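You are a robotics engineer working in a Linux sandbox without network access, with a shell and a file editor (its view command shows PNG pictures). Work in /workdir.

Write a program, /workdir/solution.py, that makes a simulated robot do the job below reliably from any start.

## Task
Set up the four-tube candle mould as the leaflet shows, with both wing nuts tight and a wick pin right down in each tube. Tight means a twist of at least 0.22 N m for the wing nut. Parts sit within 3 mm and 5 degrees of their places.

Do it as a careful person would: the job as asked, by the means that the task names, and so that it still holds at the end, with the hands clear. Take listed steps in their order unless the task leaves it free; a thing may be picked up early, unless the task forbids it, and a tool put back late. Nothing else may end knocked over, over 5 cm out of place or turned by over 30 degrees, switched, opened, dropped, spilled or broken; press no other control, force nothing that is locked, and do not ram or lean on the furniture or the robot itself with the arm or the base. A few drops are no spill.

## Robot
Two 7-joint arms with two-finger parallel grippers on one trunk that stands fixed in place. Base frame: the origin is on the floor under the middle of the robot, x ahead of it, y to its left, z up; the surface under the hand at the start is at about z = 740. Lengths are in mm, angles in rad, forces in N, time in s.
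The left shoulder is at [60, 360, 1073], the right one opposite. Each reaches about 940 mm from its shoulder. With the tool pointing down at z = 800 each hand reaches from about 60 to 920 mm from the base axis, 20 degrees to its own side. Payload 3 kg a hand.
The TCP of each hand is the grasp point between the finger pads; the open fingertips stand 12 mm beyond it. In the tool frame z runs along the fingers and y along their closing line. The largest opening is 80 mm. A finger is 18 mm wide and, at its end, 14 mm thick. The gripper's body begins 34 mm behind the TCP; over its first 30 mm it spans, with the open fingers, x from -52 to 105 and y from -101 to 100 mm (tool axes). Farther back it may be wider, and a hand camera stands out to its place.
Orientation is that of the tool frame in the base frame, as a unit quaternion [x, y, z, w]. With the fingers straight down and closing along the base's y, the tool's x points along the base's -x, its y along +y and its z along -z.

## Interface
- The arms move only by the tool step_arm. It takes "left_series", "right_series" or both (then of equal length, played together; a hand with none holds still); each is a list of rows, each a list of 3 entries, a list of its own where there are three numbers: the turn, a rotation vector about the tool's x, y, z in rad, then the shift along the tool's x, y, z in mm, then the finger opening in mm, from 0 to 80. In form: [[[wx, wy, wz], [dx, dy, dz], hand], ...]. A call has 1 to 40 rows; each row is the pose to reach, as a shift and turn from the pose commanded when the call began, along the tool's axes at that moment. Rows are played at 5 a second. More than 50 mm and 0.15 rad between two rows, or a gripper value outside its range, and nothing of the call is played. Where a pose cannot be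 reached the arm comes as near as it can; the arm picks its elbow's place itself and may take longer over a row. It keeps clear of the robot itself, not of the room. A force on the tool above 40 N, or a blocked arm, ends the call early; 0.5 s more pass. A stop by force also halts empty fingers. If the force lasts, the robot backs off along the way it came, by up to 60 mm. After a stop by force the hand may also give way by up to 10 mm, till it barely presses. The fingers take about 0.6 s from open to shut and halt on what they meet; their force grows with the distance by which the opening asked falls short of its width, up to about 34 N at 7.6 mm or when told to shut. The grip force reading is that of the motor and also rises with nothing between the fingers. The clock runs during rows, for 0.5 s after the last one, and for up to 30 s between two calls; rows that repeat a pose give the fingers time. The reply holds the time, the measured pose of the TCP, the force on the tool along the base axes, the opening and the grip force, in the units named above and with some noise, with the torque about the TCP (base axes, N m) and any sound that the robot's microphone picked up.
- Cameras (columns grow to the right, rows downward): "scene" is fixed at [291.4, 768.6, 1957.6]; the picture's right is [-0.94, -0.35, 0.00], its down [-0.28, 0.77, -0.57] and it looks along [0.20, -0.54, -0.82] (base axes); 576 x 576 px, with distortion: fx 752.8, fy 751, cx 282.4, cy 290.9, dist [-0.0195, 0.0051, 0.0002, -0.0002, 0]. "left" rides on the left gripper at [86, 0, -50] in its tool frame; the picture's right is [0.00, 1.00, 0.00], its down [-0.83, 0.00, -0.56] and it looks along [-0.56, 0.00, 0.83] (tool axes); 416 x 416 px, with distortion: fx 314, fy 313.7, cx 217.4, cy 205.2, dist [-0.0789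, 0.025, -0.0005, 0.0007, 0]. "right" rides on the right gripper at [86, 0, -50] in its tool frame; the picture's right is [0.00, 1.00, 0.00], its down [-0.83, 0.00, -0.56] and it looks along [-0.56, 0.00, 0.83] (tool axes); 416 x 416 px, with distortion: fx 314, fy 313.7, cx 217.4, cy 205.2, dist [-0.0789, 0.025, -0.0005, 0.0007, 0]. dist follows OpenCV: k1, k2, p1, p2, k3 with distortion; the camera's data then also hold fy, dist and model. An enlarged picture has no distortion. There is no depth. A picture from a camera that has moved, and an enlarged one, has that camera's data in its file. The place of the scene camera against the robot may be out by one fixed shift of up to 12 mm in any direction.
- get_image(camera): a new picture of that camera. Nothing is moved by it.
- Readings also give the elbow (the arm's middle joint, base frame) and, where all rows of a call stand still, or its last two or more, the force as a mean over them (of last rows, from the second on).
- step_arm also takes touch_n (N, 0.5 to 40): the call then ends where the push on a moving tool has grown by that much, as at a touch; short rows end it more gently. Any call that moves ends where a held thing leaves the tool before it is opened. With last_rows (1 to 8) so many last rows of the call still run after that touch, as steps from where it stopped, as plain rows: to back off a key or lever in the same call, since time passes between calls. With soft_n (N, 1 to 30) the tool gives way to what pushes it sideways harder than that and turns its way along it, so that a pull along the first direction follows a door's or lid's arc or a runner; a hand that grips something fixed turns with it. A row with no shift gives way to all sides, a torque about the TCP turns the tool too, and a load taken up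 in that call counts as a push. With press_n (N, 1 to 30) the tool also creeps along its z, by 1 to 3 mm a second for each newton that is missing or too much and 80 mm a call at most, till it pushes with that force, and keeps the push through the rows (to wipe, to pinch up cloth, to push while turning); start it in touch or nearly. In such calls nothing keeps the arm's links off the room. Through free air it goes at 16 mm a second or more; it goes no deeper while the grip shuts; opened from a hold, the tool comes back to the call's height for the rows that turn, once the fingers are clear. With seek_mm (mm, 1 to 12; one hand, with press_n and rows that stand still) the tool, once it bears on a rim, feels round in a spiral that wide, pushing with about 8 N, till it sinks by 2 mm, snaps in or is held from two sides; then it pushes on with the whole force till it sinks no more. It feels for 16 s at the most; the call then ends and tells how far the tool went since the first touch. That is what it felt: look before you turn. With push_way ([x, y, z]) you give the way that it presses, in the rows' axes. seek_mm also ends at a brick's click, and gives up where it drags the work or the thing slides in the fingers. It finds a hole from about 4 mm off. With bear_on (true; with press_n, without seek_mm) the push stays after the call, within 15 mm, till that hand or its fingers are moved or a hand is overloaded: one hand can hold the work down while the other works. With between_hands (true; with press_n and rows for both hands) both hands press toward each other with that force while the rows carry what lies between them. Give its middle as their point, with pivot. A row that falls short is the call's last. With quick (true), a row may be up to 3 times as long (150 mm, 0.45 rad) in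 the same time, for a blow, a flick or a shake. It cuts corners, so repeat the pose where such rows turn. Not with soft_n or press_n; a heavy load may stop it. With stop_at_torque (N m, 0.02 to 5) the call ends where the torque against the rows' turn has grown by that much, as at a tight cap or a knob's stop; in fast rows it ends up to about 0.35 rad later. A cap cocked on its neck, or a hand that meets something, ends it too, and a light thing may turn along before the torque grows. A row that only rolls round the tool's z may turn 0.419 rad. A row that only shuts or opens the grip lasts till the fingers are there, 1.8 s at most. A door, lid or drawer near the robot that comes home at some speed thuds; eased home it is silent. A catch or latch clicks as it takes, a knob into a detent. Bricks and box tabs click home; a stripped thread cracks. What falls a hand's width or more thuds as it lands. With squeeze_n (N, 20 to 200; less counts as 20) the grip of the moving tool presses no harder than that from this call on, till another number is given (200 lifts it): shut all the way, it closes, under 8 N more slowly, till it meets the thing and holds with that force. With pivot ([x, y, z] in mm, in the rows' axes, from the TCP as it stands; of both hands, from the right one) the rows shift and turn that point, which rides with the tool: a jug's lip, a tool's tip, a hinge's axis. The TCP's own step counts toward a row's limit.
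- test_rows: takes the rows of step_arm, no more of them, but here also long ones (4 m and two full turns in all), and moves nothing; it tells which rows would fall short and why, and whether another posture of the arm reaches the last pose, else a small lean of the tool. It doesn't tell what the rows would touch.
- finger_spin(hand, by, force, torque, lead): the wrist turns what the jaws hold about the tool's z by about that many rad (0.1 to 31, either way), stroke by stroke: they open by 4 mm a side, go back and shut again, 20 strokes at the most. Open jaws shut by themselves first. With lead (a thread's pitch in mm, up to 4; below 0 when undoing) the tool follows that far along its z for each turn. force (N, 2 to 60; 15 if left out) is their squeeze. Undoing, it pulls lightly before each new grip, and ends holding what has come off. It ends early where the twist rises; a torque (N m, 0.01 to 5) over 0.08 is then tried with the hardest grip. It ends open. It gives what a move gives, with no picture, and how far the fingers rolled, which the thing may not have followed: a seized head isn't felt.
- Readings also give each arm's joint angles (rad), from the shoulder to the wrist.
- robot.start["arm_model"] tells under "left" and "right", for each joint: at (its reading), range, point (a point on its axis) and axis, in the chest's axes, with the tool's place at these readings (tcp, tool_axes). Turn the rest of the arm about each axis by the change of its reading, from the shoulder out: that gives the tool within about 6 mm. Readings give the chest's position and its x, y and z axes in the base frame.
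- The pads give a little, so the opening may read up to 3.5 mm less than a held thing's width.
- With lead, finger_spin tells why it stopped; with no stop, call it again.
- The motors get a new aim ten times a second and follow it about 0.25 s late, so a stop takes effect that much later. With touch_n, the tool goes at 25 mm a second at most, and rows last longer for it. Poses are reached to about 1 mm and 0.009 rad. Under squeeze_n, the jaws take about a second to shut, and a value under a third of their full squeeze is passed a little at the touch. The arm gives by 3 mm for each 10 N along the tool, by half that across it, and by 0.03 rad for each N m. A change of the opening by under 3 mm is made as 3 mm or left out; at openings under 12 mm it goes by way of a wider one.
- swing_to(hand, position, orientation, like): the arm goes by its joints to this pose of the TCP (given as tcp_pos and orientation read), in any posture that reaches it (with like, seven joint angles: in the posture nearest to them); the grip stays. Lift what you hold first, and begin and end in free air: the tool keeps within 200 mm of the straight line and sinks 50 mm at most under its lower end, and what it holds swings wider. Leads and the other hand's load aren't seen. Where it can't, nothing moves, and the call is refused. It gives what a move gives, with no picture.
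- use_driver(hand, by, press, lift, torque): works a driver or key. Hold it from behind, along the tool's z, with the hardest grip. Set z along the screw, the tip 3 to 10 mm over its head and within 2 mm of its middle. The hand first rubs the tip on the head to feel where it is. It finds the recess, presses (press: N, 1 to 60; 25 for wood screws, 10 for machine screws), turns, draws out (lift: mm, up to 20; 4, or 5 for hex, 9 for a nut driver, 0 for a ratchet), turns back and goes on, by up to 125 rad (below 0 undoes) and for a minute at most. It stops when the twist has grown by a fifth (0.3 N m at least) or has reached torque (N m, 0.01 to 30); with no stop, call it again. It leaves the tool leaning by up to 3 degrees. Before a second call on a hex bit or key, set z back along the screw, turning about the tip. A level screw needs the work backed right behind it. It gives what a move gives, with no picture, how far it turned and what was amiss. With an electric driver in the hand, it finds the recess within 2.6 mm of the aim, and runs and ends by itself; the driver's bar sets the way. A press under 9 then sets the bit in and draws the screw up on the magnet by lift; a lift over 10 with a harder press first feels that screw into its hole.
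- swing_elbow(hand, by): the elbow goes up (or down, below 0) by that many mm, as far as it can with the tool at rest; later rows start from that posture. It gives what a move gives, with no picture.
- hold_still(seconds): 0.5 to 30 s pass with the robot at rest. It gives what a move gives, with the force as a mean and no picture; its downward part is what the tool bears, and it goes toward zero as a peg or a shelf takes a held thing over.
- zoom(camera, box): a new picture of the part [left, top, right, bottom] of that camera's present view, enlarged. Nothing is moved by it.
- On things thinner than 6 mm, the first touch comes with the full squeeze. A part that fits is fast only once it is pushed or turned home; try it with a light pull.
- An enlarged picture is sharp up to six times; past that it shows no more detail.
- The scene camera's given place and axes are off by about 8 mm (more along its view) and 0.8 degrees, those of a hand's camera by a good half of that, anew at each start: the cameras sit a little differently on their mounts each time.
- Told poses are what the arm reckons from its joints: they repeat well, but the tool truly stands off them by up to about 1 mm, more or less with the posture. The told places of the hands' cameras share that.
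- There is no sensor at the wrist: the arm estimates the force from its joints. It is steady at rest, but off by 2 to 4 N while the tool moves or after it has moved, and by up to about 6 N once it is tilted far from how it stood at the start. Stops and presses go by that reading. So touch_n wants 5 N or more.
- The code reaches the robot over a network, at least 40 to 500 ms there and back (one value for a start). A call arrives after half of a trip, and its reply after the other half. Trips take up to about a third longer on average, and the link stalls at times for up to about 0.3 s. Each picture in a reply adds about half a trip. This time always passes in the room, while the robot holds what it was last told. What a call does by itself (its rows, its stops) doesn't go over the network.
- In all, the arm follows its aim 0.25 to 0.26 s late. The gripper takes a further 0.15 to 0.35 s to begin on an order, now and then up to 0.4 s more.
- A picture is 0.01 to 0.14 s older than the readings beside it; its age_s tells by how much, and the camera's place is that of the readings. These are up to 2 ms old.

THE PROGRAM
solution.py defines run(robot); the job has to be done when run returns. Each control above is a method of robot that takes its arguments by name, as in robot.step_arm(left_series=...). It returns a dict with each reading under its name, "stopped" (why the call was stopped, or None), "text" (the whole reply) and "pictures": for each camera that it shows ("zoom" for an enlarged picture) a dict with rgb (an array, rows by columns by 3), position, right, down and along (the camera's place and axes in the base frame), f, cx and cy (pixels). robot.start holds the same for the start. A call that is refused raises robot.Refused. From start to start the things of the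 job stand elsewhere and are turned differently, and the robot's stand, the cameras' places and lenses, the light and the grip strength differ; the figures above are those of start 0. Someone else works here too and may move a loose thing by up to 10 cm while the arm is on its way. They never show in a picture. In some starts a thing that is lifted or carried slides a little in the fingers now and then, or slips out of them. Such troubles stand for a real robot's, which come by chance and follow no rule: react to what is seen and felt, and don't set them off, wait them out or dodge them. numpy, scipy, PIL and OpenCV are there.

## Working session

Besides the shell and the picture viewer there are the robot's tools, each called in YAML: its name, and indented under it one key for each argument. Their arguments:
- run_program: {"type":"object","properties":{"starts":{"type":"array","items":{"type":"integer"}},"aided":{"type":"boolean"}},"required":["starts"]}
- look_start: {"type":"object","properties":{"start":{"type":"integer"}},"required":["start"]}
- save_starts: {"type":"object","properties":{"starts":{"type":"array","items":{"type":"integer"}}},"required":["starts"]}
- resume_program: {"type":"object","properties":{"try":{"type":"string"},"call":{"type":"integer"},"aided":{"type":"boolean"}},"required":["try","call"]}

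Start 0 reads:
time: 0.0
left_tcp_pos: [554.3, 299.8, 1000.7]
left_orientation: [0.0, 1.0, 0.0, 0.0]
left_wrist_force: [0.0, 0.0, 0.0]
left_moment: [0.0, 0.0, 0.0]
left_opening: 80.0
left_grasp_force: 0.0
left_joint angles: [0.091, -0.058, 0.03, 2.334, 0.002, 0.866, 0.12]
left_elbow: [123.1, 352.0, 1393.1]
right_tcp_pos: [580.4, -225.0, 1012.7]
right_orientation: [0.0, 1.0, 0.0, 0.0]
right_wrist_force: [0.0, 0.0, 0.0]
right_moment: [0.0, 0.0, 0.0]
right_opening: 80.0
right_grasp_force: 0.1
right_joint angles: [0.169, 0.035, 0.086, 2.185, -0.003, 0.922, 0.257]
right_elbow: [150.9, -337.0, 1386.0]
chest position: [-0.1, -0.1, 1072.8]
chest axes: [[1.0, 0.0004, 0.0], [-0.0004, 1.0, 0.0], [0.0, 0.0, 1.0]]
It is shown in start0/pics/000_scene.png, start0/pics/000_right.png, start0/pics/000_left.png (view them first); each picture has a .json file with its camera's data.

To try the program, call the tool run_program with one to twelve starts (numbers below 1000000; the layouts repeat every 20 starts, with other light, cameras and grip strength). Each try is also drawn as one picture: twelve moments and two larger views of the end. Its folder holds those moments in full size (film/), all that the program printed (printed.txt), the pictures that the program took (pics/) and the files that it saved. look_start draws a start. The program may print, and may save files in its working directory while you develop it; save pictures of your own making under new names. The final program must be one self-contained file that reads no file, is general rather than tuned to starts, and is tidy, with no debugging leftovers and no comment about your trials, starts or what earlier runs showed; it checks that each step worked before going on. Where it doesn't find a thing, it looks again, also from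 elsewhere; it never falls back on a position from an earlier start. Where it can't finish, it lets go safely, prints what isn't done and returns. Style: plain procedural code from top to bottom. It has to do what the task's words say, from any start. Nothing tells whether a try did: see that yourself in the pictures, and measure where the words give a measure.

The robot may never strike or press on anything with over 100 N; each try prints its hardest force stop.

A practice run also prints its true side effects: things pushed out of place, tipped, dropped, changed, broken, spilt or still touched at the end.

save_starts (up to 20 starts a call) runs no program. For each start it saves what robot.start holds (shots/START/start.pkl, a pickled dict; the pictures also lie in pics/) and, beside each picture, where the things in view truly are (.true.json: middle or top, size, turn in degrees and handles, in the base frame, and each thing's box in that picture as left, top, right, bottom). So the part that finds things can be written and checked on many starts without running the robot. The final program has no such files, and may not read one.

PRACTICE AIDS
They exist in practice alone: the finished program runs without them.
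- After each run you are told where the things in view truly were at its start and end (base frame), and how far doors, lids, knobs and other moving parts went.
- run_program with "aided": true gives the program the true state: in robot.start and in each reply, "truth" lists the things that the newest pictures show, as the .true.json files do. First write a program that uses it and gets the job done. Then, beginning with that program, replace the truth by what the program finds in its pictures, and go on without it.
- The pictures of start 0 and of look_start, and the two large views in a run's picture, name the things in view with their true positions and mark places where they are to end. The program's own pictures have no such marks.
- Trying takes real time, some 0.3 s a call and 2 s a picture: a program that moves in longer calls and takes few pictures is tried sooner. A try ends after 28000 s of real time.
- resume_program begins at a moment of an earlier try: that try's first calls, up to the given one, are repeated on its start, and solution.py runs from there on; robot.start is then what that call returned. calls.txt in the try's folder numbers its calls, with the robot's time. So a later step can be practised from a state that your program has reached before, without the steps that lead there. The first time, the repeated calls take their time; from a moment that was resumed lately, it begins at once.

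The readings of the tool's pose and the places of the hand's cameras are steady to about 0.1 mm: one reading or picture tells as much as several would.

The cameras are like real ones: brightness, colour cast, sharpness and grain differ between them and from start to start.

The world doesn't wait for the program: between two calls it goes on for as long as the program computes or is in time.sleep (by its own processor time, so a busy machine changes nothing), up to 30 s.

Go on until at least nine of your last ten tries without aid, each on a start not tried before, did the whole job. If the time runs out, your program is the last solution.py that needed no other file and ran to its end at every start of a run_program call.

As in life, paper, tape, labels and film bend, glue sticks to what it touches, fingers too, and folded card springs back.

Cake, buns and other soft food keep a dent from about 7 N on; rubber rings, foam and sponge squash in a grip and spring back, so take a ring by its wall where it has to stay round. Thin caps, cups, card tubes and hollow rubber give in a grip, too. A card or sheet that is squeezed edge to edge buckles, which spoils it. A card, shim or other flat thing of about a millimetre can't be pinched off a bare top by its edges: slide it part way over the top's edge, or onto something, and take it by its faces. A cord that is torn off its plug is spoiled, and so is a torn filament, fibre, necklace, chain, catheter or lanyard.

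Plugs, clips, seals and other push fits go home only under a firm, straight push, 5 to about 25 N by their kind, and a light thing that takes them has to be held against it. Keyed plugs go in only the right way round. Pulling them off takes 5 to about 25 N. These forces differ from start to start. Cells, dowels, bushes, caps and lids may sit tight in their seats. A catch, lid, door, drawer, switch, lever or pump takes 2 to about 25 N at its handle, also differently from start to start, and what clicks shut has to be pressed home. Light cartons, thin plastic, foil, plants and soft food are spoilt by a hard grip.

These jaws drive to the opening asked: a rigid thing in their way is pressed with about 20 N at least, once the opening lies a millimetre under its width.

```bash
cd /workdir; ls -laR . | head -50; cat start0/pics/*.json
```

```text
.:
total 16
drwxr-xr-x  4 agent agent 4096 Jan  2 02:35 .
drwxr-xr-x 22 root  root  4096 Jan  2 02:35 ..
drwxr-xr-x  2 agent agent 4096 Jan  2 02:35 pics
drwxr-xr-x  3 agent agent 4096 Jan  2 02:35 start0

./pics:
total 8
drwxr-xr-x 2 agent agent 4096 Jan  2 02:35 .
drwxr-xr-x 4 agent agent 4096 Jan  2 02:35 ..

./start0:
total 12
drwxr-xr-x 3 agent agent 4096 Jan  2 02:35 .
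drwxr-xr-x 4 agent agent 4096 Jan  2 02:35 ..
drwxr-xr-x 2 agent agent 4096 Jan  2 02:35 pics

./start0/pics:
total 948
drwxr-xr-x 2 agent agent   4096 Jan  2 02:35 .
drwxr-xr-x 3 agent agent   4096 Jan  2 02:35 ..
-rw-r--r-- 1 agent agent    272 Jan  1  1970 000_left.json
-rw-r--r-- 1 agent agent 228967 Jan  1  1970 000_left.png
-rw-r--r-- 1 agent agent    268 Jan  1  1970 000_right.json
-rw-r--r-- 1 agent agent 222164 Jan  1  1970 000_right.png
-rw-r--r-- 1 agent agent    276 Jan  1  1970 000_scene.json
-rw-r--r-- 1 agent agent 493574 Jan  1  1970 000_scene.png
{"position": [468.0, 299.1, 1052.0], "right": [-0.0002, 1.0, 0.0006], "down": [0.8269, -0.0002, 0.5625], "along": [0.5625, 0.0007, -0.8269], "f": 314.0, "cx": 217.4, "cy": 205.2, "fy": 313.7, "dist": [-0.0789, 0.025, -0.0005, 0.0007, 0], "model": "radial", "age_s": 0.054}{"position": [494.6, -224.3, 1063.8], "right": [-0.001, 1.0, -0.0], "down": [0.8268, 0.0009, 0.5625], "along": [0.5625, 0.0005, -0.8268], "f": 314.0, "cx": 217.4, "cy": 205.2, "fy": 313.7, "dist": [-0.0789, 0.025, -0.0005, 0.0007, 0], "model": "radial", "age_s": 0.03}{"position": [291.4, 768.6, 1957.6], "right": [-0.9381, -0.3463, 0.0], "down": [-0.2841, 0.7696, -0.5719], "along": [0.1981, -0.5365, -0.8203], "f": 752.8, "cx": 282.4, "cy": 290.9, "fy": 751.0, "dist": [-0.0195, 0.0051, 0.0002, -0.0002, 0], "model": "radial", "age_s": 0.043}
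```

View /workdir/start0/pics/000_scene.png

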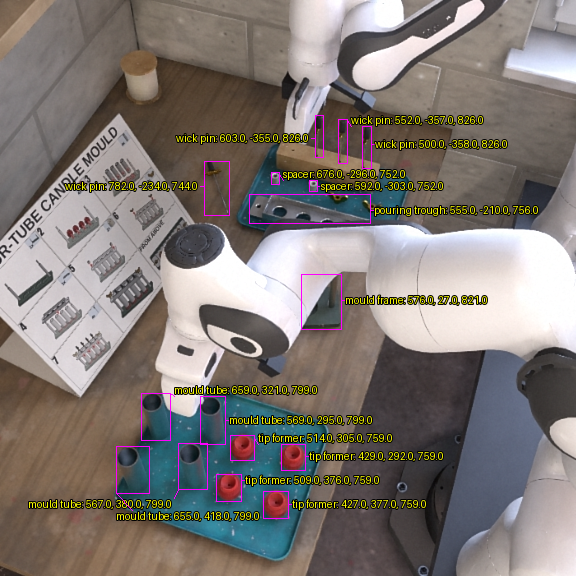

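View /workdir/start0/pics/000_right.png

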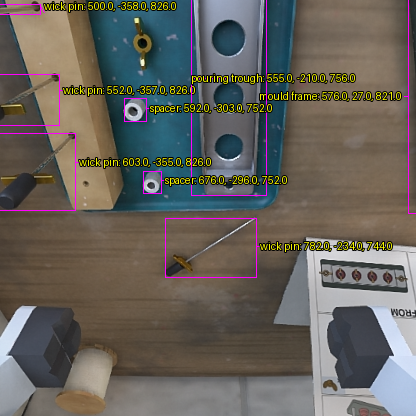

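View /workdir/start0/pics/000_left.png

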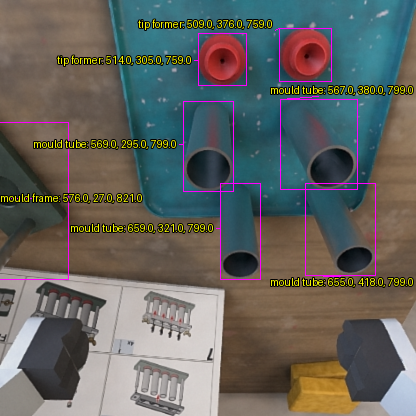

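save_starts:
  starts: [0,1,2,3,4,5,6,7,8,9,10,11,12,13,14,15,16,17,18,19]

```text
shots/0: start.pkl, pics/000_scene.true.json, pics/000_right.true.json, pics/000_left.true.json
shots/1: start.pkl, pics/000_scene.true.json, pics/000_right.true.json, pics/000_left.true.json
shots/2: start.pkl, pics/000_scene.true.json, pics/000_right.true.json, pics/000_left.true.json
shots/3: start.pkl, pics/000_scene.true.json, pics/000_right.true.json, pics/000_left.true.json
shots/4: start.pkl, pics/000_scene.true.json, pics/000_right.true.json, pics/000_left.true.json
shots/5: start.pkl, pics/000_scene.true.json, pics/000_right.true.json, pics/000_left.true.json
shots/6: start.pkl, pics/000_scene.true.json, pics/000_right.true.json, pics/000_left.true.json
shots/7: start.pkl, pics/000_scene.true.json, pics/000_right.true.json, pics/000_left.true.json
shots/8: start.pkl, pics/000_scene.true.json, pics/000_right.true.json, pics/000_left.true.json
shots/9: start.pkl, pics/000_scene.true.json, pics/000_right.true.json, pics/000_left.true.json
shots/10: start.pkl, pics/000_scene.true.json, pics/000_right.true.json, pics/000_left.true.json
shots/11: start.pkl, pics/000_scene.true.json, pics/000_right.true.json, pics/000_left.true.json
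shots/12: start.pkl, pics/000_scene.true.json, pics/000_right.true.json, pics/000_left.true.json
shots/13: start.pkl, pics/000_scene.true.json, pics/000_right.true.json, pics/000_left.true.json
shots/14: start.pkl, pics/000_scene.true.json, pics/000_right.true.json, pics/000_left.true.json
shots/15: start.pkl, pics/000_scene.true.json, pics/000_right.true.json, pics/000_left.true.json
shots/16: start.pkl, pics/000_scene.true.json, pics/000_right.true.json, pics/000_left.true.json
shots/17: start.pkl, pics/000_scene.true.json, pics/000_right.true.json, pics/000_left.true.json
shots/18: start.pkl, pics/000_scene.true.json, pics/000_right.true.json, pics/000_left.true.json
shots/19: start.pkl, pics/000_scene.true.json, pics/000_right.true.json, pics/000_left.true.json
```

look_start:
  start: 1

```text
time: 0.0
left_tcp_pos: [498.9, 259.6, 1026.6]
left_orientation: [0.0, 1.0, 0.0, 0.0]
left_wrist_force: [0.0, 0.0, 0.0]
left_moment: [0.0, 0.0, 0.0]
left_opening: 80.0
left_grasp_force: 0.1
left_joint angles: [0.099, -0.239, 0.122, 2.454, 0.037, 0.925, 0.197]
left_elbow: [64.1, 348.9, 1399.2]
right_tcp_pos: [612.8, -202.5, 1016.6]
right_orientation: [0.001, 1.0, 0.0, 0.001]
right_wrist_force: [0.0, 0.0, 0.0]
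right_moment: [0.0, 0.0, 0.0]
right_opening: 80.0
right_grasp_force: 0.1
right_joint angles: [0.206, 0.134, 0.073, 2.044, -0.012, 0.962, 0.286]
right_elbow: [180.1, -328.9, 1374.9]
chest position: [0.1, -0.1, 1073.1]
chest axes: [[1.0, 0.0, 0.0], [0.0, 1.0, 0.0], [0.0, 0.0, 1.0]]
pictures: runs/002_start1/pics/000_scene.png, runs/002_start1/pics/000_right.png, runs/002_start1/pics/000_left.png
```

```bash
cd /workdir; ls -R shots/0 runs; python3 -c "
import json
for c in ['scene','left','right']:
    print(json.dumps(json.load(open(f'shots/0/pics/000_{c}.true.json'))))
    print()
import pickle
s=pickle.load(open('shots/0/start.pkl','rb'))
for k,v in s.items():
    if k!='pictures': print(k,':',v)
print(s['pictures']['left'].keys())
"; nproc; free -g; python3 -c "import cv2,scipy,numpy,sys;print(cv2.__version__,scipy.__version__,numpy.__version__,sys.version)"; pip list 2>/dev/null
```

```text
runs:
002_start1

runs/002_start1:
pics

runs/002_start1/pics:
000_left.json
000_left.png
000_right.json
000_right.png
000_scene.json
000_scene.png

shots/0:
pics
start.pkl

shots/0/pics:
000_left.json
000_left.png
000_left.true.json
000_right.json
000_right.png
000_right.true.json
000_scene.json
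000_scene.png
000_scene.true.json
{"time_s": 0.0, "things": [{"name": "mould frame", "centre": [576.0, 27.0, 821.0], "size": [280.0, 85.0, 163.0], "yaw": -157.0, "tilt": 0, "foot_top_z": [740.0, 903.0], "box": [301, 274, 341, 329]}, {"name": "tip former", "centre": [427.0, 377.0, 759.0], "size": [40.0, 40.0, 30.0], "yaw": -89.0, "tilt": 0, "foot_top_z": [744.0, 774.0], "box": [263, 491, 288, 518]}, {"name": "mould tube", "centre": [567.0, 380.0, 799.0], "size": [34.0, 34.0, 110.0], "yaw": -89.0, "tilt": 0, "foot_top_z": [744.0, 854.0], "box": [178, 443, 207, 489]}, {"name": "wick pin", "centre": [500.0, -358.0, 826.0], "size": [38.0, 13.0, 153.0], "yaw": -89.0, "tilt": 1, "foot_top_z": [749.0, 903.0], "box": [362, 126, 371, 168]}, {"name": "tip former", "centre": [429.0, 292.0, 759.0], "size": [40.0, 40.0, 30.0], "yaw": -89.0, "tilt": 0, "foot_top_z": [744.0, 774.0], "box": [281, 444, 305, 470]}, {"name": "mould tube", "centre": [569.0, 295.0, 799.0], "size": [34.0, 34.0, 110.0], "yaw": -89.0, "tilt": 0, "foot_top_z": [744.0, 854.0], "box": [200, 396, 225, 444]}, {"name": "wick pin", "centre": [552.0, -357.0, 826.0], "size": [38.0, 13.0, 153.0], "yaw": -89.0, "tilt": 1, "foot_top_z": [749.0, 903.0], "box": [338, 119, 347, 163]}, {"name": "tip former", "centre": [509.0, 376.0, 759.0], "size": [40.0, 40.0, 30.0], "yaw": -62.0, "tilt": 0, "foot_top_z": [744.0, 774.0], "box": [216, 474, 241, 501]}, {"name": "mould tube", "centre": [655.0, 418.0, 799.0], "size": [34.0, 34.0, 110.0], "yaw": -22.0, "tilt": 0, "foot_top_z": [744.0, 854.0], "box": [116, 446, 149, 493]}, {"name": "wick pin", "centre": [603.0, -355.0, 826.0], "size": [38.0, 13.0, 153.0], "yaw": -89.0, "tilt": 1, "foot_top_z": [749.0, 903.0], "box": [315, 115, 323, 157]}, {"name": "tip former", "centre": [514.0, 305.0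, 759.0], "size": [40.0, 40.0, 30.0], "yaw": -4.0, "tilt": 0, "foot_top_z": [744.0, 774.0], "box": [230, 435, 254, 460]}, {"name": "mould tube", "centre": [659.0, 321.0, 799.0], "size": [34.0, 34.0, 110.0], "yaw": 61.0, "tilt": 0, "foot_top_z": [744.0, 854.0], "box": [141, 393, 170, 440]}, {"name": "wick pin", "centre": [782.0, -234.0, 744.0], "size": [38.0, 13.0, 153.0], "yaw": 38.0, "tilt": 88, "foot_top_z": [735.0, 754.0], "box": [204, 161, 229, 215]}, {"name": "pouring trough", "centre": [555.0, -210.0, 756.0], "size": [276.0, 56.0, 25.0], "yaw": 1.0, "tilt": 0, "foot_top_z": [744.0, 769.0], "box": [249, 194, 370, 223]}, {"name": "spacer", "centre": [592.0, -303.0, 752.0], "size": [18.0, 18.0, 17.0], "yaw": -43.0, "tilt": 0, "foot_top_z": [744.0, 761.0], "box": [309, 180, 317, 191]}, {"name": "spacer", "centre": [676.0, -296.0, 752.0], "size": [18.0, 18.0, 17.0], "yaw": 17.0, "tilt": 0, "foot_top_z": [744.0, 761.0], "box": [271, 172, 279, 184]}]}

{"time_s": 0.0, "things": [{"name": "mould frame", "centre": [576.0, 27.0, 821.0], "size": [280.0, 85.0, 163.0], "yaw": -157.0, "tilt": 0, "foot_top_z": [740.0, 903.0], "box": [-6, 122, 68, 279]}, {"name": "tip former", "centre": [427.0, 377.0, 759.0], "size": [40.0, 40.0, 30.0], "yaw": -89.0, "tilt": 0, "foot_top_z": [744.0, 774.0]}, {"name": "mould tube", "centre": [567.0, 380.0, 799.0], "size": [34.0, 34.0, 110.0], "yaw": -89.0, "tilt": 0, "foot_top_z": [744.0, 854.0], "box": [280, 99, 357, 189]}, {"name": "wick pin", "centre": [500.0, -358.0, 826.0], "size": [38.0, 13.0, 153.0], "yaw": -89.0, "tilt": 1, "foot_top_z": [749.0, 903.0]}, {"name": "tip former", "centre": [429.0, 292.0, 759.0], "size": [40.0, 40.0, 30.0], "yaw": -89.0, "tilt": 0, "foot_top_z": [744.0, 774.0]}, {"name": "mould tube", "centre": [569.0, 295.0, 799.0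], "size": [34.0, 34.0, 110.0], "yaw": -89.0, "tilt": 0, "foot_top_z": [744.0, 854.0], "box": [183, 101, 233, 191]}, {"name": "wick pin", "centre": [552.0, -357.0, 826.0], "size": [38.0, 13.0, 153.0], "yaw": -89.0, "tilt": 1, "foot_top_z": [749.0, 903.0]}, {"name": "tip former", "centre": [509.0, 376.0, 759.0], "size": [40.0, 40.0, 30.0], "yaw": -62.0, "tilt": 0, "foot_top_z": [744.0, 774.0], "box": [279, 28, 331, 81]}, {"name": "mould tube", "centre": [655.0, 418.0, 799.0], "size": [34.0, 34.0, 110.0], "yaw": -22.0, "tilt": 0, "foot_top_z": [744.0, 854.0], "box": [305, 183, 375, 275]}, {"name": "wick pin", "centre": [603.0, -355.0, 826.0], "size": [38.0, 13.0, 153.0], "yaw": -89.0, "tilt": 1, "foot_top_z": [749.0, 903.0]}, {"name": "tip former", "centre": [514.0, 305.0, 759.0], "size": [40.0, 40.0, 30.0], "yaw": -4.0, "tilt": 0, "foot_top_z": [744.0, 774.0], "box": [198, 33, 246, 85]}, {"name": "mould tube", "centre": [659.0, 321.0, 799.0], "size": [34.0, 34.0, 110.0], "yaw": 61.0, "tilt": 0, "foot_top_z": [744.0, 854.0], "box": [220, 183, 260, 279]}, {"name": "wick pin", "centre": [782.0, -234.0, 744.0], "size": [38.0, 13.0, 153.0], "yaw": 38.0, "tilt": 88, "foot_top_z": [735.0, 754.0]}, {"name": "pouring trough", "centre": [555.0, -210.0, 756.0], "size": [276.0, 56.0, 25.0], "yaw": 1.0, "tilt": 0, "foot_top_z": [744.0, 769.0]}, {"name": "spacer", "centre": [592.0, -303.0, 752.0], "size": [18.0, 18.0, 17.0], "yaw": -43.0, "tilt": 0, "foot_top_z": [744.0, 761.0]}, {"name": "spacer", "centre": [676.0, -296.0, 752.0], "size": [18.0, 18.0, 17.0], "yaw": 17.0, "tilt": 0, "foot_top_z": [744.0, 761.0]}]}

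{"time_s": 0.0, "things": [{"name": "mould frame", "centre": [576.0, 27.0, 821.0], "size": [280.0, 85.0, 163.0], "yaw": -157.0, "tilt": 0, "foot_top_z": [740.0, 903.0], "box": [408, -15, 442, 213]}, {"name": "tip former", "centre": [427.0, 377.0, 759.0], "size": [40.0, 40.0, 30.0], "yaw": -89.0, "tilt": 0, "foot_top_z": [744.0, 774.0]}, {"name": "mould tube", "centre": [567.0, 380.0, 799.0], "size": [34.0, 34.0, 110.0], "yaw": -89.0, "tilt": 0, "foot_top_z": [744.0, 854.0]}, {"name": "wick pin", "centre": [500.0, -358.0, 826.0], "size": [38.0, 13.0, 153.0], "yaw": -89.0, "tilt": 1, "foot_top_z": [749.0, 903.0], "box": [-2, 4, 40, 14]}, {"name": "tip former", "centre": [429.0, 292.0, 759.0], "size": [40.0, 40.0, 30.0], "yaw": -89.0, "tilt": 0, "foot_top_z": [744.0, 774.0]}, {"name": "mould tube", "centre": [569.0, 295.0, 799.0], "size": [34.0, 34.0, 110.0], "yaw": -89.0, "tilt": 0, "foot_top_z": [744.0, 854.0]}, {"name": "wick pin", "centre": [552.0, -357.0, 826.0], "size": [38.0, 13.0, 153.0], "yaw": -89.0, "tilt": 1, "foot_top_z": [749.0, 903.0], "box": [-6, 74, 59, 125]}, {"name": "tip former", "centre": [509.0, 376.0, 759.0], "size": [40.0, 40.0, 30.0], "yaw": -62.0, "tilt": 0, "foot_top_z": [744.0, 774.0]}, {"name": "mould tube", "centre": [655.0, 418.0, 799.0], "size": [34.0, 34.0, 110.0], "yaw": -22.0, "tilt": 0, "foot_top_z": [744.0, 854.0]}, {"name": "wick pin", "centre": [603.0, -355.0, 826.0], "size": [38.0, 13.0, 153.0], "yaw": -89.0, "tilt": 1, "foot_top_z": [749.0, 903.0], "box": [-3, 133, 75, 210]}, {"name": "tip former", "centre": [514.0, 305.0, 759.0], "size": [40.0, 40.0, 30.0], "yaw": -4.0, "tilt": 0, "foot_top_z": [744.0, 774.0]}, {"name": "mould tube", "centre": [659.0, 321.0, 799.0], "size": [34.0, 34.0, 110.0], "yaw": 61.0, "tilt": 0, "foot_top_z":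 [744.0, 854.0]}, {"name": "wick pin", "centre": [782.0, -234.0, 744.0], "size": [38.0, 13.0, 153.0], "yaw": 38.0, "tilt": 88, "foot_top_z": [735.0, 754.0], "box": [165, 218, 256, 277]}, {"name": "pouring trough", "centre": [555.0, -210.0, 756.0], "size": [276.0, 56.0, 25.0], "yaw": 1.0, "tilt": 0, "foot_top_z": [744.0, 769.0], "box": [191, -19, 266, 195]}, {"name": "spacer", "centre": [592.0, -303.0, 752.0], "size": [18.0, 18.0, 17.0], "yaw": -43.0, "tilt": 0, "foot_top_z": [744.0, 761.0], "box": [124, 98, 146, 121]}, {"name": "spacer", "centre": [676.0, -296.0, 752.0], "size": [18.0, 18.0, 17.0], "yaw": 17.0, "tilt": 0, "foot_top_z": [744.0, 761.0], "box": [143, 171, 161, 193]}]}

stopped : None
text : time: 0.0
left_tcp_pos: [554.3, 299.8, 1000.7]
left_orientation: [0.0, 1.0, 0.0, 0.0]
left_wrist_force: [0.0, 0.0, 0.0]
left_moment: [0.0, 0.0, 0.0]
left_opening: 80.0
left_grasp_force: 0.0
left_joint angles: [0.091, -0.058, 0.03, 2.334, 0.002, 0.866, 0.12]
left_elbow: [123.1, 352.0, 1393.1]
right_tcp_pos: [580.4, -225.0, 1012.7]
right_orientation: [0.0, 1.0, 0.0, 0.0]
right_wrist_force: [0.0, 0.0, 0.0]
right_moment: [0.0, 0.0, 0.0]
right_opening: 80.0
right_grasp_force: 0.1
right_joint angles: [0.169, 0.035, 0.086, 2.185, -0.003, 0.922, 0.257]
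right_elbow: [150.9, -337.0, 1386.0]
chest position: [-0.1, -0.1, 1072.8]
chest axes: [[1.0, 0.0004, 0.0], [-0.0004, 1.0, 0.0], [0.0, 0.0, 1.0]]
time : 0.0
left_tcp_pos : [554.3, 299.8, 1000.7]
left_orientation : [0.0, 1.0, 0.0, 0.0]
left_wrist_force : [0.0, 0.0, 0.0]
left_moment : [0.0, 0.0, 0.0]
left_opening : 80.0
left_grasp_force : 0.0
left_joint angles : [0.091, -0.058, 0.03, 2.334, 0.002, 0.866, 0.12]
left_elbow : [123.1, 352.0, 1393.1]
right_tcp_pos : [580.4, -225.0, 1012.7]
right_orientation : [0.0, 1.0, 0.0, 0.0]
right_wrist_force : [0.0, 0.0, 0.0]
right_moment : [0.0, 0.0, 0.0]
right_opening : 80.0
right_grasp_force : 0.1
right_joint angles : [0.169, 0.035, 0.086, 2.185, -0.003, 0.922, 0.257]
right_elbow : [150.9, -337.0, 1386.0]
chest position : [-0.1, -0.1, 1072.8]
chest axes : [[1.0, 0.0004, 0.0], [-0.0004, 1.0, 0.0], [0.0, 0.0, 1.0]]
arm_model : {'left': {'at': [0.09146, -0.05847, 0.03019, 2.33316, 0.00122, 0.86621, 0.12025], 'range': [[-2.86234, 2.86234], [-1.72788, 1.72788], [-2.86234, 2.86234], [0.10472, 3.03687], [-2.86234, 2.86234], [-0.57596, 3.12414], [-3.64774, 2.07694]], 'point': [[60.0, 360.0, 0.0], [60.0, 360.0, 0.0], [41.6, 361.7, 315.5], [123.4, 351.7, 320.3], [467.0, 310.0, 134.6], [467.0, 310.0, 134.6], [554.4, 299.5, 27.7]], 'axis': [[0.0, 0.0, -1.0], [0.0913, 0.9958, 0.0], [0.0582, -0.0053, -0.9983], [0.1213, 0.9926, 0.0018], [-0.7568, 0.0913, 0.6473], [0.1206, 0.9927, 0.0009], [-0.0007, -0.0008, 1.0]], 'slides': [False, False, False, False, False, False, False], 'tcp': [554.5, 299.6, -72.3], 'tool_axes': [[-1.0, 0.0006, -0.0006], [0.0006, 1.0, 0.0008], [0.0007, 0.0008, -1.0]]}, 'right': {'at': [0.1693, 0.03473, 0.085, 2.18515, -0.00367, 0.92118, 0.25604], 'range': [[-2.86234, 2.86234], [-1.72788, 1.72788], [-2.86234, 2.86234], [0.10472, 3.03687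], [-2.86234, 2.86234], [-0.57596, 3.12414], [-3.64774, 2.07694]], 'point': [[60.0, -360.0, 0.0], [60.0, -360.0, 0.0], [70.8, -358.2, 315.8], [150.6, -337.4, 313.0], [494.9, -247.5, 146.7], [494.9, -247.5, 146.7], [580.1, -225.1, 39.7]], 'axis': [[0.0, 0.0, 1.0], [-0.1685, 0.9857, 0.0], [0.0342, 0.0058, 0.9994], [-0.2514, 0.9679, 0.0029], [0.7707, 0.2021, -0.6043], [-0.2536, 0.9673, 0.0], [0.0008, 0.0002, -1.0]], 'slides': [False, False, False, False, False, False, False], 'tcp': [580.1, -225.1, -60.3], 'tool_axes': [[-1.0, -0.0005, -0.0008], [-0.0005, 1.0, 0.0002], [0.0008, 0.0002, -1.0]]}}
dict_keys(['position', 'right', 'down', 'along', 'f', 'cx', 'cy', 'fy', 'dist', 'model', 'age_s', 'rgb'])
2
               total        used        free      shared  buff/cache   available
Mem:               3           0           3           0           0           3
Swap:              0           0           0
4.12.0 1.16.1 2.3.5 3.13.15 (main, Aug  5 2026, 12:25:43) [GCC 15.3.0]
```

View /workdir/runs/002_start1/pics/000_scene.png

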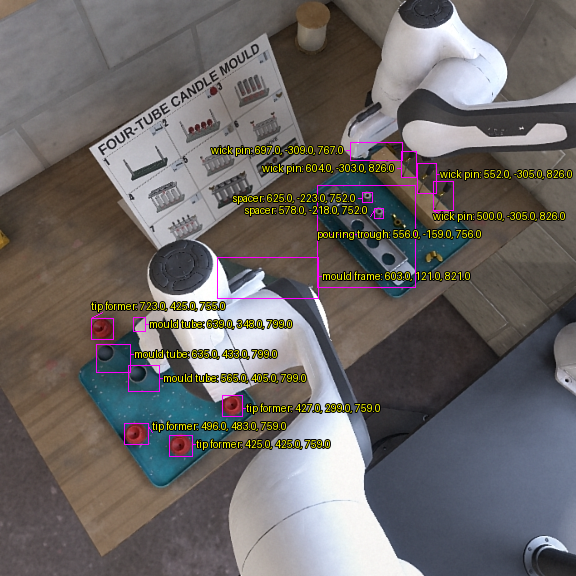

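```bash
cd /workdir; python3 -c "
import json,pickle
for s in range(20):
    T={}
    st=pickle.load(open(f'shots/{s}/start.pkl','rb'))
    print('=== start',s, st['left_tcp_pos'], st['right_tcp_pos'], st['chest position'], 'cam',st['pictures']['scene']['position'], round(st['pictures']['scene']['f']))
    d=json.load(open(f'shots/{s}/pics/000_scene.true.json'))
    for t in sorted(d['things'],key=lambda t:t['name']):
        print('  ',t['name'],[int(v) for v in t['centre']],t['size'],'yaw',t['yaw'],'tilt',t['tilt'],t['foot_top_z'], {k:v for k,v in t.items() if k not in ('name','centre','size','yaw','tilt','foot_top_z','box')} or '')
" > layouts.txt; head -120 layouts.txt
```

```text
=== start 0 [554.3, 299.8, 1000.7] [580.4, -225.0, 1012.7] [-0.1, -0.1, 1072.8] cam [ 291.4  768.6 1957.6] 753
   mould frame [576, 27, 821] [280.0, 85.0, 163.0] yaw -157.0 tilt 0 [740.0, 903.0] 
   mould tube [567, 380, 799] [34.0, 34.0, 110.0] yaw -89.0 tilt 0 [744.0, 854.0] 
   mould tube [569, 295, 799] [34.0, 34.0, 110.0] yaw -89.0 tilt 0 [744.0, 854.0] 
   mould tube [655, 418, 799] [34.0, 34.0, 110.0] yaw -22.0 tilt 0 [744.0, 854.0] 
   mould tube [659, 321, 799] [34.0, 34.0, 110.0] yaw 61.0 tilt 0 [744.0, 854.0] 
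   pouring trough [555, -210, 756] [276.0, 56.0, 25.0] yaw 1.0 tilt 0 [744.0, 769.0] 
   spacer [592, -303, 752] [18.0, 18.0, 17.0] yaw -43.0 tilt 0 [744.0, 761.0] 
   spacer [676, -296, 752] [18.0, 18.0, 17.0] yaw 17.0 tilt 0 [744.0, 761.0] 
   tip former [427, 377, 759] [40.0, 40.0, 30.0] yaw -89.0 tilt 0 [744.0, 774.0] 
   tip former [429, 292, 759] [40.0, 40.0, 30.0] yaw -89.0 tilt 0 [744.0, 774.0] 
   tip former [509, 376, 759] [40.0, 40.0, 30.0] yaw -62.0 tilt 0 [744.0, 774.0] 
   tip former [514, 305, 759] [40.0, 40.0, 30.0] yaw -4.0 tilt 0 [744.0, 774.0] 
   wick pin [500, -358, 826] [38.0, 13.0, 153.0] yaw -89.0 tilt 1 [749.0, 903.0] 
   wick pin [552, -357, 826] [38.0, 13.0, 153.0] yaw -89.0 tilt 1 [749.0, 903.0] 
   wick pin [603, -355, 826] [38.0, 13.0, 153.0] yaw -89.0 tilt 1 [749.0, 903.0] 
   wick pin [782, -234, 744] [38.0, 13.0, 153.0] yaw 38.0 tilt 88 [735.0, 754.0] 
=== start 1 [498.9, 259.6, 1026.6] [612.8, -202.5, 1016.6] [0.1, -0.1, 1073.1] cam [ 277.   295.5 1832.9] 528
   mould frame [603, 121, 821] [280.0, 85.0, 163.0] yaw 32.0 tilt 0 [740.0, 903.0] 
   mould tube [565, 405, 799] [34.0, 34.0, 110.0] yaw -137.0 tilt 0 [744.0, 854.0] 
   mould tube [569, 345, 799] [34.0, 34.0, 110.0] yaw -88.0 tilt 0 [744.0, 854.0] 
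   mould tube [635, 433, 799] [34.0, 34.0, 110.0] yaw -88.0 tilt 0 [744.0, 854.0] 
   mould tube [639, 348, 799] [34.0, 34.0, 110.0] yaw -88.0 tilt 0 [744.0, 854.0] 
   pouring trough [556, -159, 756] [276.0, 56.0, 25.0] yaw 1.0 tilt 0 [744.0, 769.0] 
   spacer [578, -218, 752] [18.0, 18.0, 17.0] yaw 127.0 tilt 0 [744.0, 761.0] 
   spacer [625, -223, 752] [18.0, 18.0, 17.0] yaw 111.0 tilt 0 [744.0, 761.0] 
   tip former [425, 425, 759] [40.0, 40.0, 30.0] yaw -88.0 tilt 0 [744.0, 774.0] 
   tip former [427, 299, 759] [40.0, 40.0, 30.0] yaw -109.0 tilt 0 [744.0, 774.0] 
   tip former [496, 483, 759] [40.0, 40.0, 30.0] yaw 69.0 tilt 0 [744.0, 774.0] 
   tip former [723, 425, 755] [40.0, 40.0, 30.0] yaw -159.0 tilt 0 [740.0, 770.0] 
   wick pin [500, -305, 826] [38.0, 13.0, 153.0] yaw -89.0 tilt 1 [749.0, 903.0] 
   wick pin [552, -305, 826] [38.0, 13.0, 153.0] yaw -89.0 tilt 1 [749.0, 903.0] 
   wick pin [604, -303, 826] [38.0, 13.0, 153.0] yaw -89.0 tilt 1 [749.0, 903.0] 
   wick pin [697, -309, 767] [38.0, 13.0, 153.0] yaw -8.0 tilt 106 [737.0, 797.0] 
=== start 2 [513.4, 164.3, 1036.1] [546.7, -253.2, 1074.0] [-0.1, 0.1, 1073.1] cam [  21.1 -115.7 1817.1] 596
   mould frame [475, 0, 821] [280.0, 85.0, 163.0] yaw 174.0 tilt 0 [740.0, 903.0] 
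   mould tube [471, 312, 799] [34.0, 34.0, 110.0] yaw -68.0 tilt 0 [744.0, 854.0] 
   mould tube [489, 225, 799] [34.0, 34.0, 110.0] yaw -79.0 tilt 0 [744.0, 854.0] 
   mould tube [553, 325, 799] [34.0, 34.0, 110.0] yaw -90.0 tilt 0 [744.0, 854.0] 
   mould tube [553, 240, 799] [34.0, 34.0, 110.0] yaw -90.0 tilt 0 [744.0, 854.0] 
   pouring trough [472, -259, 756] [276.0, 56.0, 25.0] yaw -10.0 tilt 0 [744.0, 769.0] 
   spacer [485, -342, 752] [18.0, 18.0, 17.0] yaw 83.0 tilt 0 [744.0, 761.0] 
   spacer [584, -334, 752] [18.0, 18.0, 17.0] yaw -125.0 tilt 0 [744.0, 761.0] 
   tip former [343, 325, 759] [40.0, 40.0, 30.0] yaw -90.0 tilt 0 [744.0, 774.0] 
   tip former [327, 218, 759] [40.0, 40.0, 30.0] yaw 87.0 tilt 0 [744.0, 774.0] 
   tip former [623, 289, 755] [40.0, 40.0, 30.0] yaw 54.0 tilt 0 [740.0, 770.0] 
   tip former [476, 385, 759] [40.0, 40.0, 30.0] yaw -7.0 tilt 0 [744.0, 774.0] 
   wick pin [392, -394, 826] [38.0, 13.0, 153.0] yaw -100.0 tilt 1 [749.0, 903.0] 
   wick pin [442, -403, 826] [38.0, 13.0, 153.0] yaw -100.0 tilt 1 [749.0, 903.0] 
   wick pin [493, -410, 826] [38.0, 13.0, 153.0] yaw -100.0 tilt 1 [749.0, 903.0] 
   wick pin [609, -407, 756] [38.0, 13.0, 153.0] yaw 149.0 tilt 98 [733.0, 780.0] 
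=== start 3 [589.0, 199.2, 1060.0] [583.2, -251.9, 1088.3] [-0.0, 0.1, 1073.0] cam [ 116.1  776.2 1311. ] 633
   mould frame [556, -10, 821] [280.0, 85.0, 163.0] yaw -79.0 tilt 0 [740.0, 903.0] 
   mould tube [554, 296, 799] [34.0, 34.0, 110.0] yaw -76.0 tilt 0 [744.0, 854.0] 
   mould tube [538, 237, 799] [34.0, 34.0, 110.0] yaw -90.0 tilt 0 [744.0, 854.0] 
   mould tube [610, 340, 799] [34.0, 34.0, 110.0] yaw 83.0 tilt 0 [744.0, 854.0] 
   mould tube [608, 237, 799] [34.0, 34.0, 110.0] yaw -90.0 tilt 0 [744.0, 854.0] 
   pouring trough [503, -257, 756] [276.0, 56.0, 25.0] yaw 0.0 tilt 0 [744.0, 769.0] 
   spacer [533, -351, 752] [18.0, 18.0, 17.0] yaw -93.0 tilt 0 [744.0, 761.0] 
   spacer [556, -308, 752] [18.0, 18.0, 17.0] yaw -4.0 tilt 0 [744.0, 761.0] 
   tip former [397, 321, 759] [40.0, 40.0, 30.0] yaw -90.0 tilt 0 [744.0, 774.0] 
   tip former [411, 213, 759] [40.0, 40.0, 30.0] yaw -60.0 tilt 0 [744.0, 774.0] 
   tip former [479, 352, 759] [40.0, 40.0, 30.0] yaw 93.0 tilt 0 [744.0, 774.0] 
   tip former [686, 220, 755] [40.0, 40.0, 30.0] yaw -43.0 tilt 0 [740.0, 770.0] 
   wick pin [446, -403, 826] [38.0, 13.0, 153.0] yaw -90.0 tilt 1 [749.0, 903.0] 
   wick pin [498, -404, 826] [38.0, 13.0, 153.0] yaw -90.0 tilt 1 [749.0, 903.0] 
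   wick pin [550, -403, 826] [38.0, 13.0, 153.0] yaw -90.0 tilt 1 [749.0, 903.0] 
   wick pin [704, -371, 751] [38.0, 13.0, 153.0] yaw 134.0 tilt 94 [735.0, 767.0] 
=== start 4 [546.2, 280.5, 1084.3] [613.3, -246.3, 1128.9] [0.2, 0.0, 1073.1] cam [  52.9   22.  1767.3] 474
   mould frame [480, 19, 821] [280.0, 85.0, 163.0] yaw -40.0 tilt 0 [740.0, 903.0] 
   mould tube [486, 352, 799] [34.0, 34.0, 110.0] yaw -32.0 tilt 0 [744.0, 854.0] 
   mould tube [475, 292, 799] [34.0, 34.0, 110.0] yaw -88.0 tilt 0 [744.0, 854.0] 
   mould tube [546, 356, 799] [34.0, 34.0, 110.0] yaw -133.0 tilt 0 [744.0, 854.0] 
   mould tube [545, 294, 799] [34.0, 34.0, 110.0] yaw -88.0 tilt 0 [744.0, 854.0] 
   pouring trough [453, -207, 756] [276.0, 56.0, 25.0] yaw 0.0 tilt 0 [744.0, 769.0] 
   spacer [503, -283, 752] [18.0, 18.0, 17.0] yaw -90.0 tilt 0 [744.0, 761.0] 
   spacer [555, -271, 752] [18.0, 18.0, 17.0] yaw 38.0 tilt 0 [744.0, 761.0] 
   tip former [333, 373, 759] [40.0, 40.0, 30.0] yaw -88.0 tilt 0 [744.0, 774.0] 
   tip former [369, 294, 759] [40.0, 40.0, 30.0] yaw -17.0 tilt 0 [744.0, 774.0] 
   tip former [394, 411, 759] [40.0, 40.0, 30.0] yaw 82.0 tilt 0 [744.0, 774.0] 
   tip former [495, 419, 759] [40.0, 40.0, 30.0] yaw 138.0 tilt 0 [744.0, 774.0] 
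   wick pin [396, -353, 826] [38.0, 13.0, 153.0] yaw -90.0 tilt 1 [749.0, 903.0] 
   wick pin [448, -354, 826] [38.0, 13.0, 153.0] yaw -90.0 tilt 1 [749.0, 903.0] 
   wick pin [498, -352, 826] [38.0, 13.0, 153.0] yaw -90.0 tilt 1 [749.0, 903.0] 
   wick pin [552, -354, 826] [38.0, 13.0, 153.0] yaw -90.0 tilt 1 [749.0, 903.0] 
=== start 5 [536.9, 201.7, 1074.7] [573.4, -200.0, 1041.9] [0.2, -0.1, 1073.0] cam [-861.5 1397.2 1964.3] 763
   mould frame [516, 41, 821] [280.0, 85.0, 163.0] yaw -94.0 tilt 0 [740.0, 903.0] 
   mould tube [490, 347, 799] [34.0, 34.0, 110.0] yaw -55.0 tilt 0 [744.0, 854.0] 
   mould tube [483, 290, 799] [34.0, 34.0, 110.0] yaw -90.0 tilt 0 [744.0, 854.0] 
   mould tube [618, 376, 795] [34.0, 34.0, 110.0] yaw -7.0 tilt 0 [740.0, 850.0] 
   mould tube [553, 290, 799] [34.0, 34.0, 110.0] yaw -90.0 tilt 0 [744.0, 854.0] 
   pouring trough [454, -210, 756] [276.0, 56.0, 25.0] yaw -2.0 tilt 0 [744.0, 769.0] 
   spacer [470, -274, 752] [18.0, 18.0, 17.0] yaw 4.0 tilt 0 [744.0, 761.0] 
   spacer [561, -268, 752] [18.0, 18.0, 17.0] yaw 75.0 tilt 0 [744.0, 761.0] 
   tip former [343, 375, 759] [40.0, 40.0, 30.0] yaw -90.0 tilt 0 [744.0, 774.0] 
   tip former [323, 294, 759] [40.0, 40.0, 30.0] yaw -137.0 tilt 0 [744.0, 774.0] 
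   tip former [621, 267, 755] [40.0, 40.0, 30.0] yaw 88.0 tilt 0 [740.0, 770.0] 
   tip former [424, 270, 759] [40.0, 40.0, 30.0] yaw 27.0 tilt 0 [744.0, 774.0] 
   wick pin [391, -354, 826] [38.0, 13.0, 153.0] yaw -92.0 tilt 1 [749.0, 903.0] 
   wick pin [443, -357, 826] [38.0, 13.0, 153.0] yaw -92.0 tilt 1 [749.0, 903.0] 
   wick pin [494, -357, 826] [38.0, 13.0, 153.0] yaw -92.0 tilt 1 [749.0, 903.0] 
   wick pin [547, -361, 826] [38.0, 13.0, 153.0] yaw -92.0 tilt 1 [749.0, 903.0] 
=== start 6 [568.0, 333.9, 1019.2] [498.6, -205.8, 1051.0] [-0.1, 0.1, 1073.0] cam [ 113.  -381.1 2126. ] 730
   mould frame [499, 64, 821] [280.0, 85.0, 163.0] yaw -24.0 tilt 0 [740.0, 903.0] 
   mould tube [477, 386, 799] [34.0, 34.0, 110.0] yaw -81.0 tilt 0 [744.0, 854.0] 
   mould tube [501, 283, 799] [34.0, 34.0, 110.0] yaw -30.0 tilt 0 [744.0, 854.0] 
   mould tube [542, 439, 799] [34.0, 34.0, 110.0] yaw -66.0 tilt 0 [744.0, 854.0] 
   mould tube [560, 314, 799] [34.0, 34.0, 110.0] yaw -81.0 tilt 0 [744.0, 854.0] 
   pouring trough [453, -207, 756] [276.0, 56.0, 25.0] yaw 0.0 tilt 0 [744.0, 769.0] 
   spacer [491, -257, 752] [18.0, 18.0, 17.0] yaw 87.0 tilt 0 [744.0, 761.0] 
   spacer [545, -274, 752] [18.0, 18.0, 17.0] yaw -125.0 tilt 0 [744.0, 761.0] 
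   tip former [339, 363, 759] [40.0, 40.0, 30.0] yaw -81.0 tilt 0 [744.0, 774.0] 
   tip former [360, 249, 759] [40.0, 40.0, 30.0] yaw -134.0 tilt 0 [744.0, 774.0] 
   tip former [406, 374, 759] [40.0, 40.0, 30.0] yaw -81.0 tilt 0 [744.0, 774.0] 
   tip former [432, 322, 759] [40.0, 40.0, 30.0] yaw -1.0 tilt 0 [744.0, 774.0] 
   wick pin [396, -353, 826] [38.0, 13.0, 153.0] yaw -90.0 tilt 1 [749.0, 903.0] 
   wick pin [448, -354, 826] [38.0, 13.0, 153.0] yaw -90.0 tilt 1 [749.0, 903.0] 
   wick pin [500, -353, 826] [38.0, 13.0, 153.0] yaw -90.0 tilt 1 [749.0, 903.0] 
   wick pin [594, -333, 753] [38.0, 13.0, 153.0] yaw -151.0 tilt 92 [744.0, 763.0] 
=== start 7 [608.5, 316.8, 1034.0] [488.2, -179.1, 1002.0] [-0.0, 0.0, 1073.1] cam [  12.   731.7 1437.1] 604
```

```bash
cd /workdir; mkdir -p tmp; python3 -c "
from PIL import Image
for k in range(4):
    im=Image.new('RGB',(576*3,576*2))
    for j in range(6):
        s=k*6+j
        if s<20: im.paste(Image.open(f'shots/{s}/pics/000_scene.png'),((j%3)*576,(j//3)*576))
    im.save(f'tmp/m{k}.png')
"
```

```text
(no output)
```

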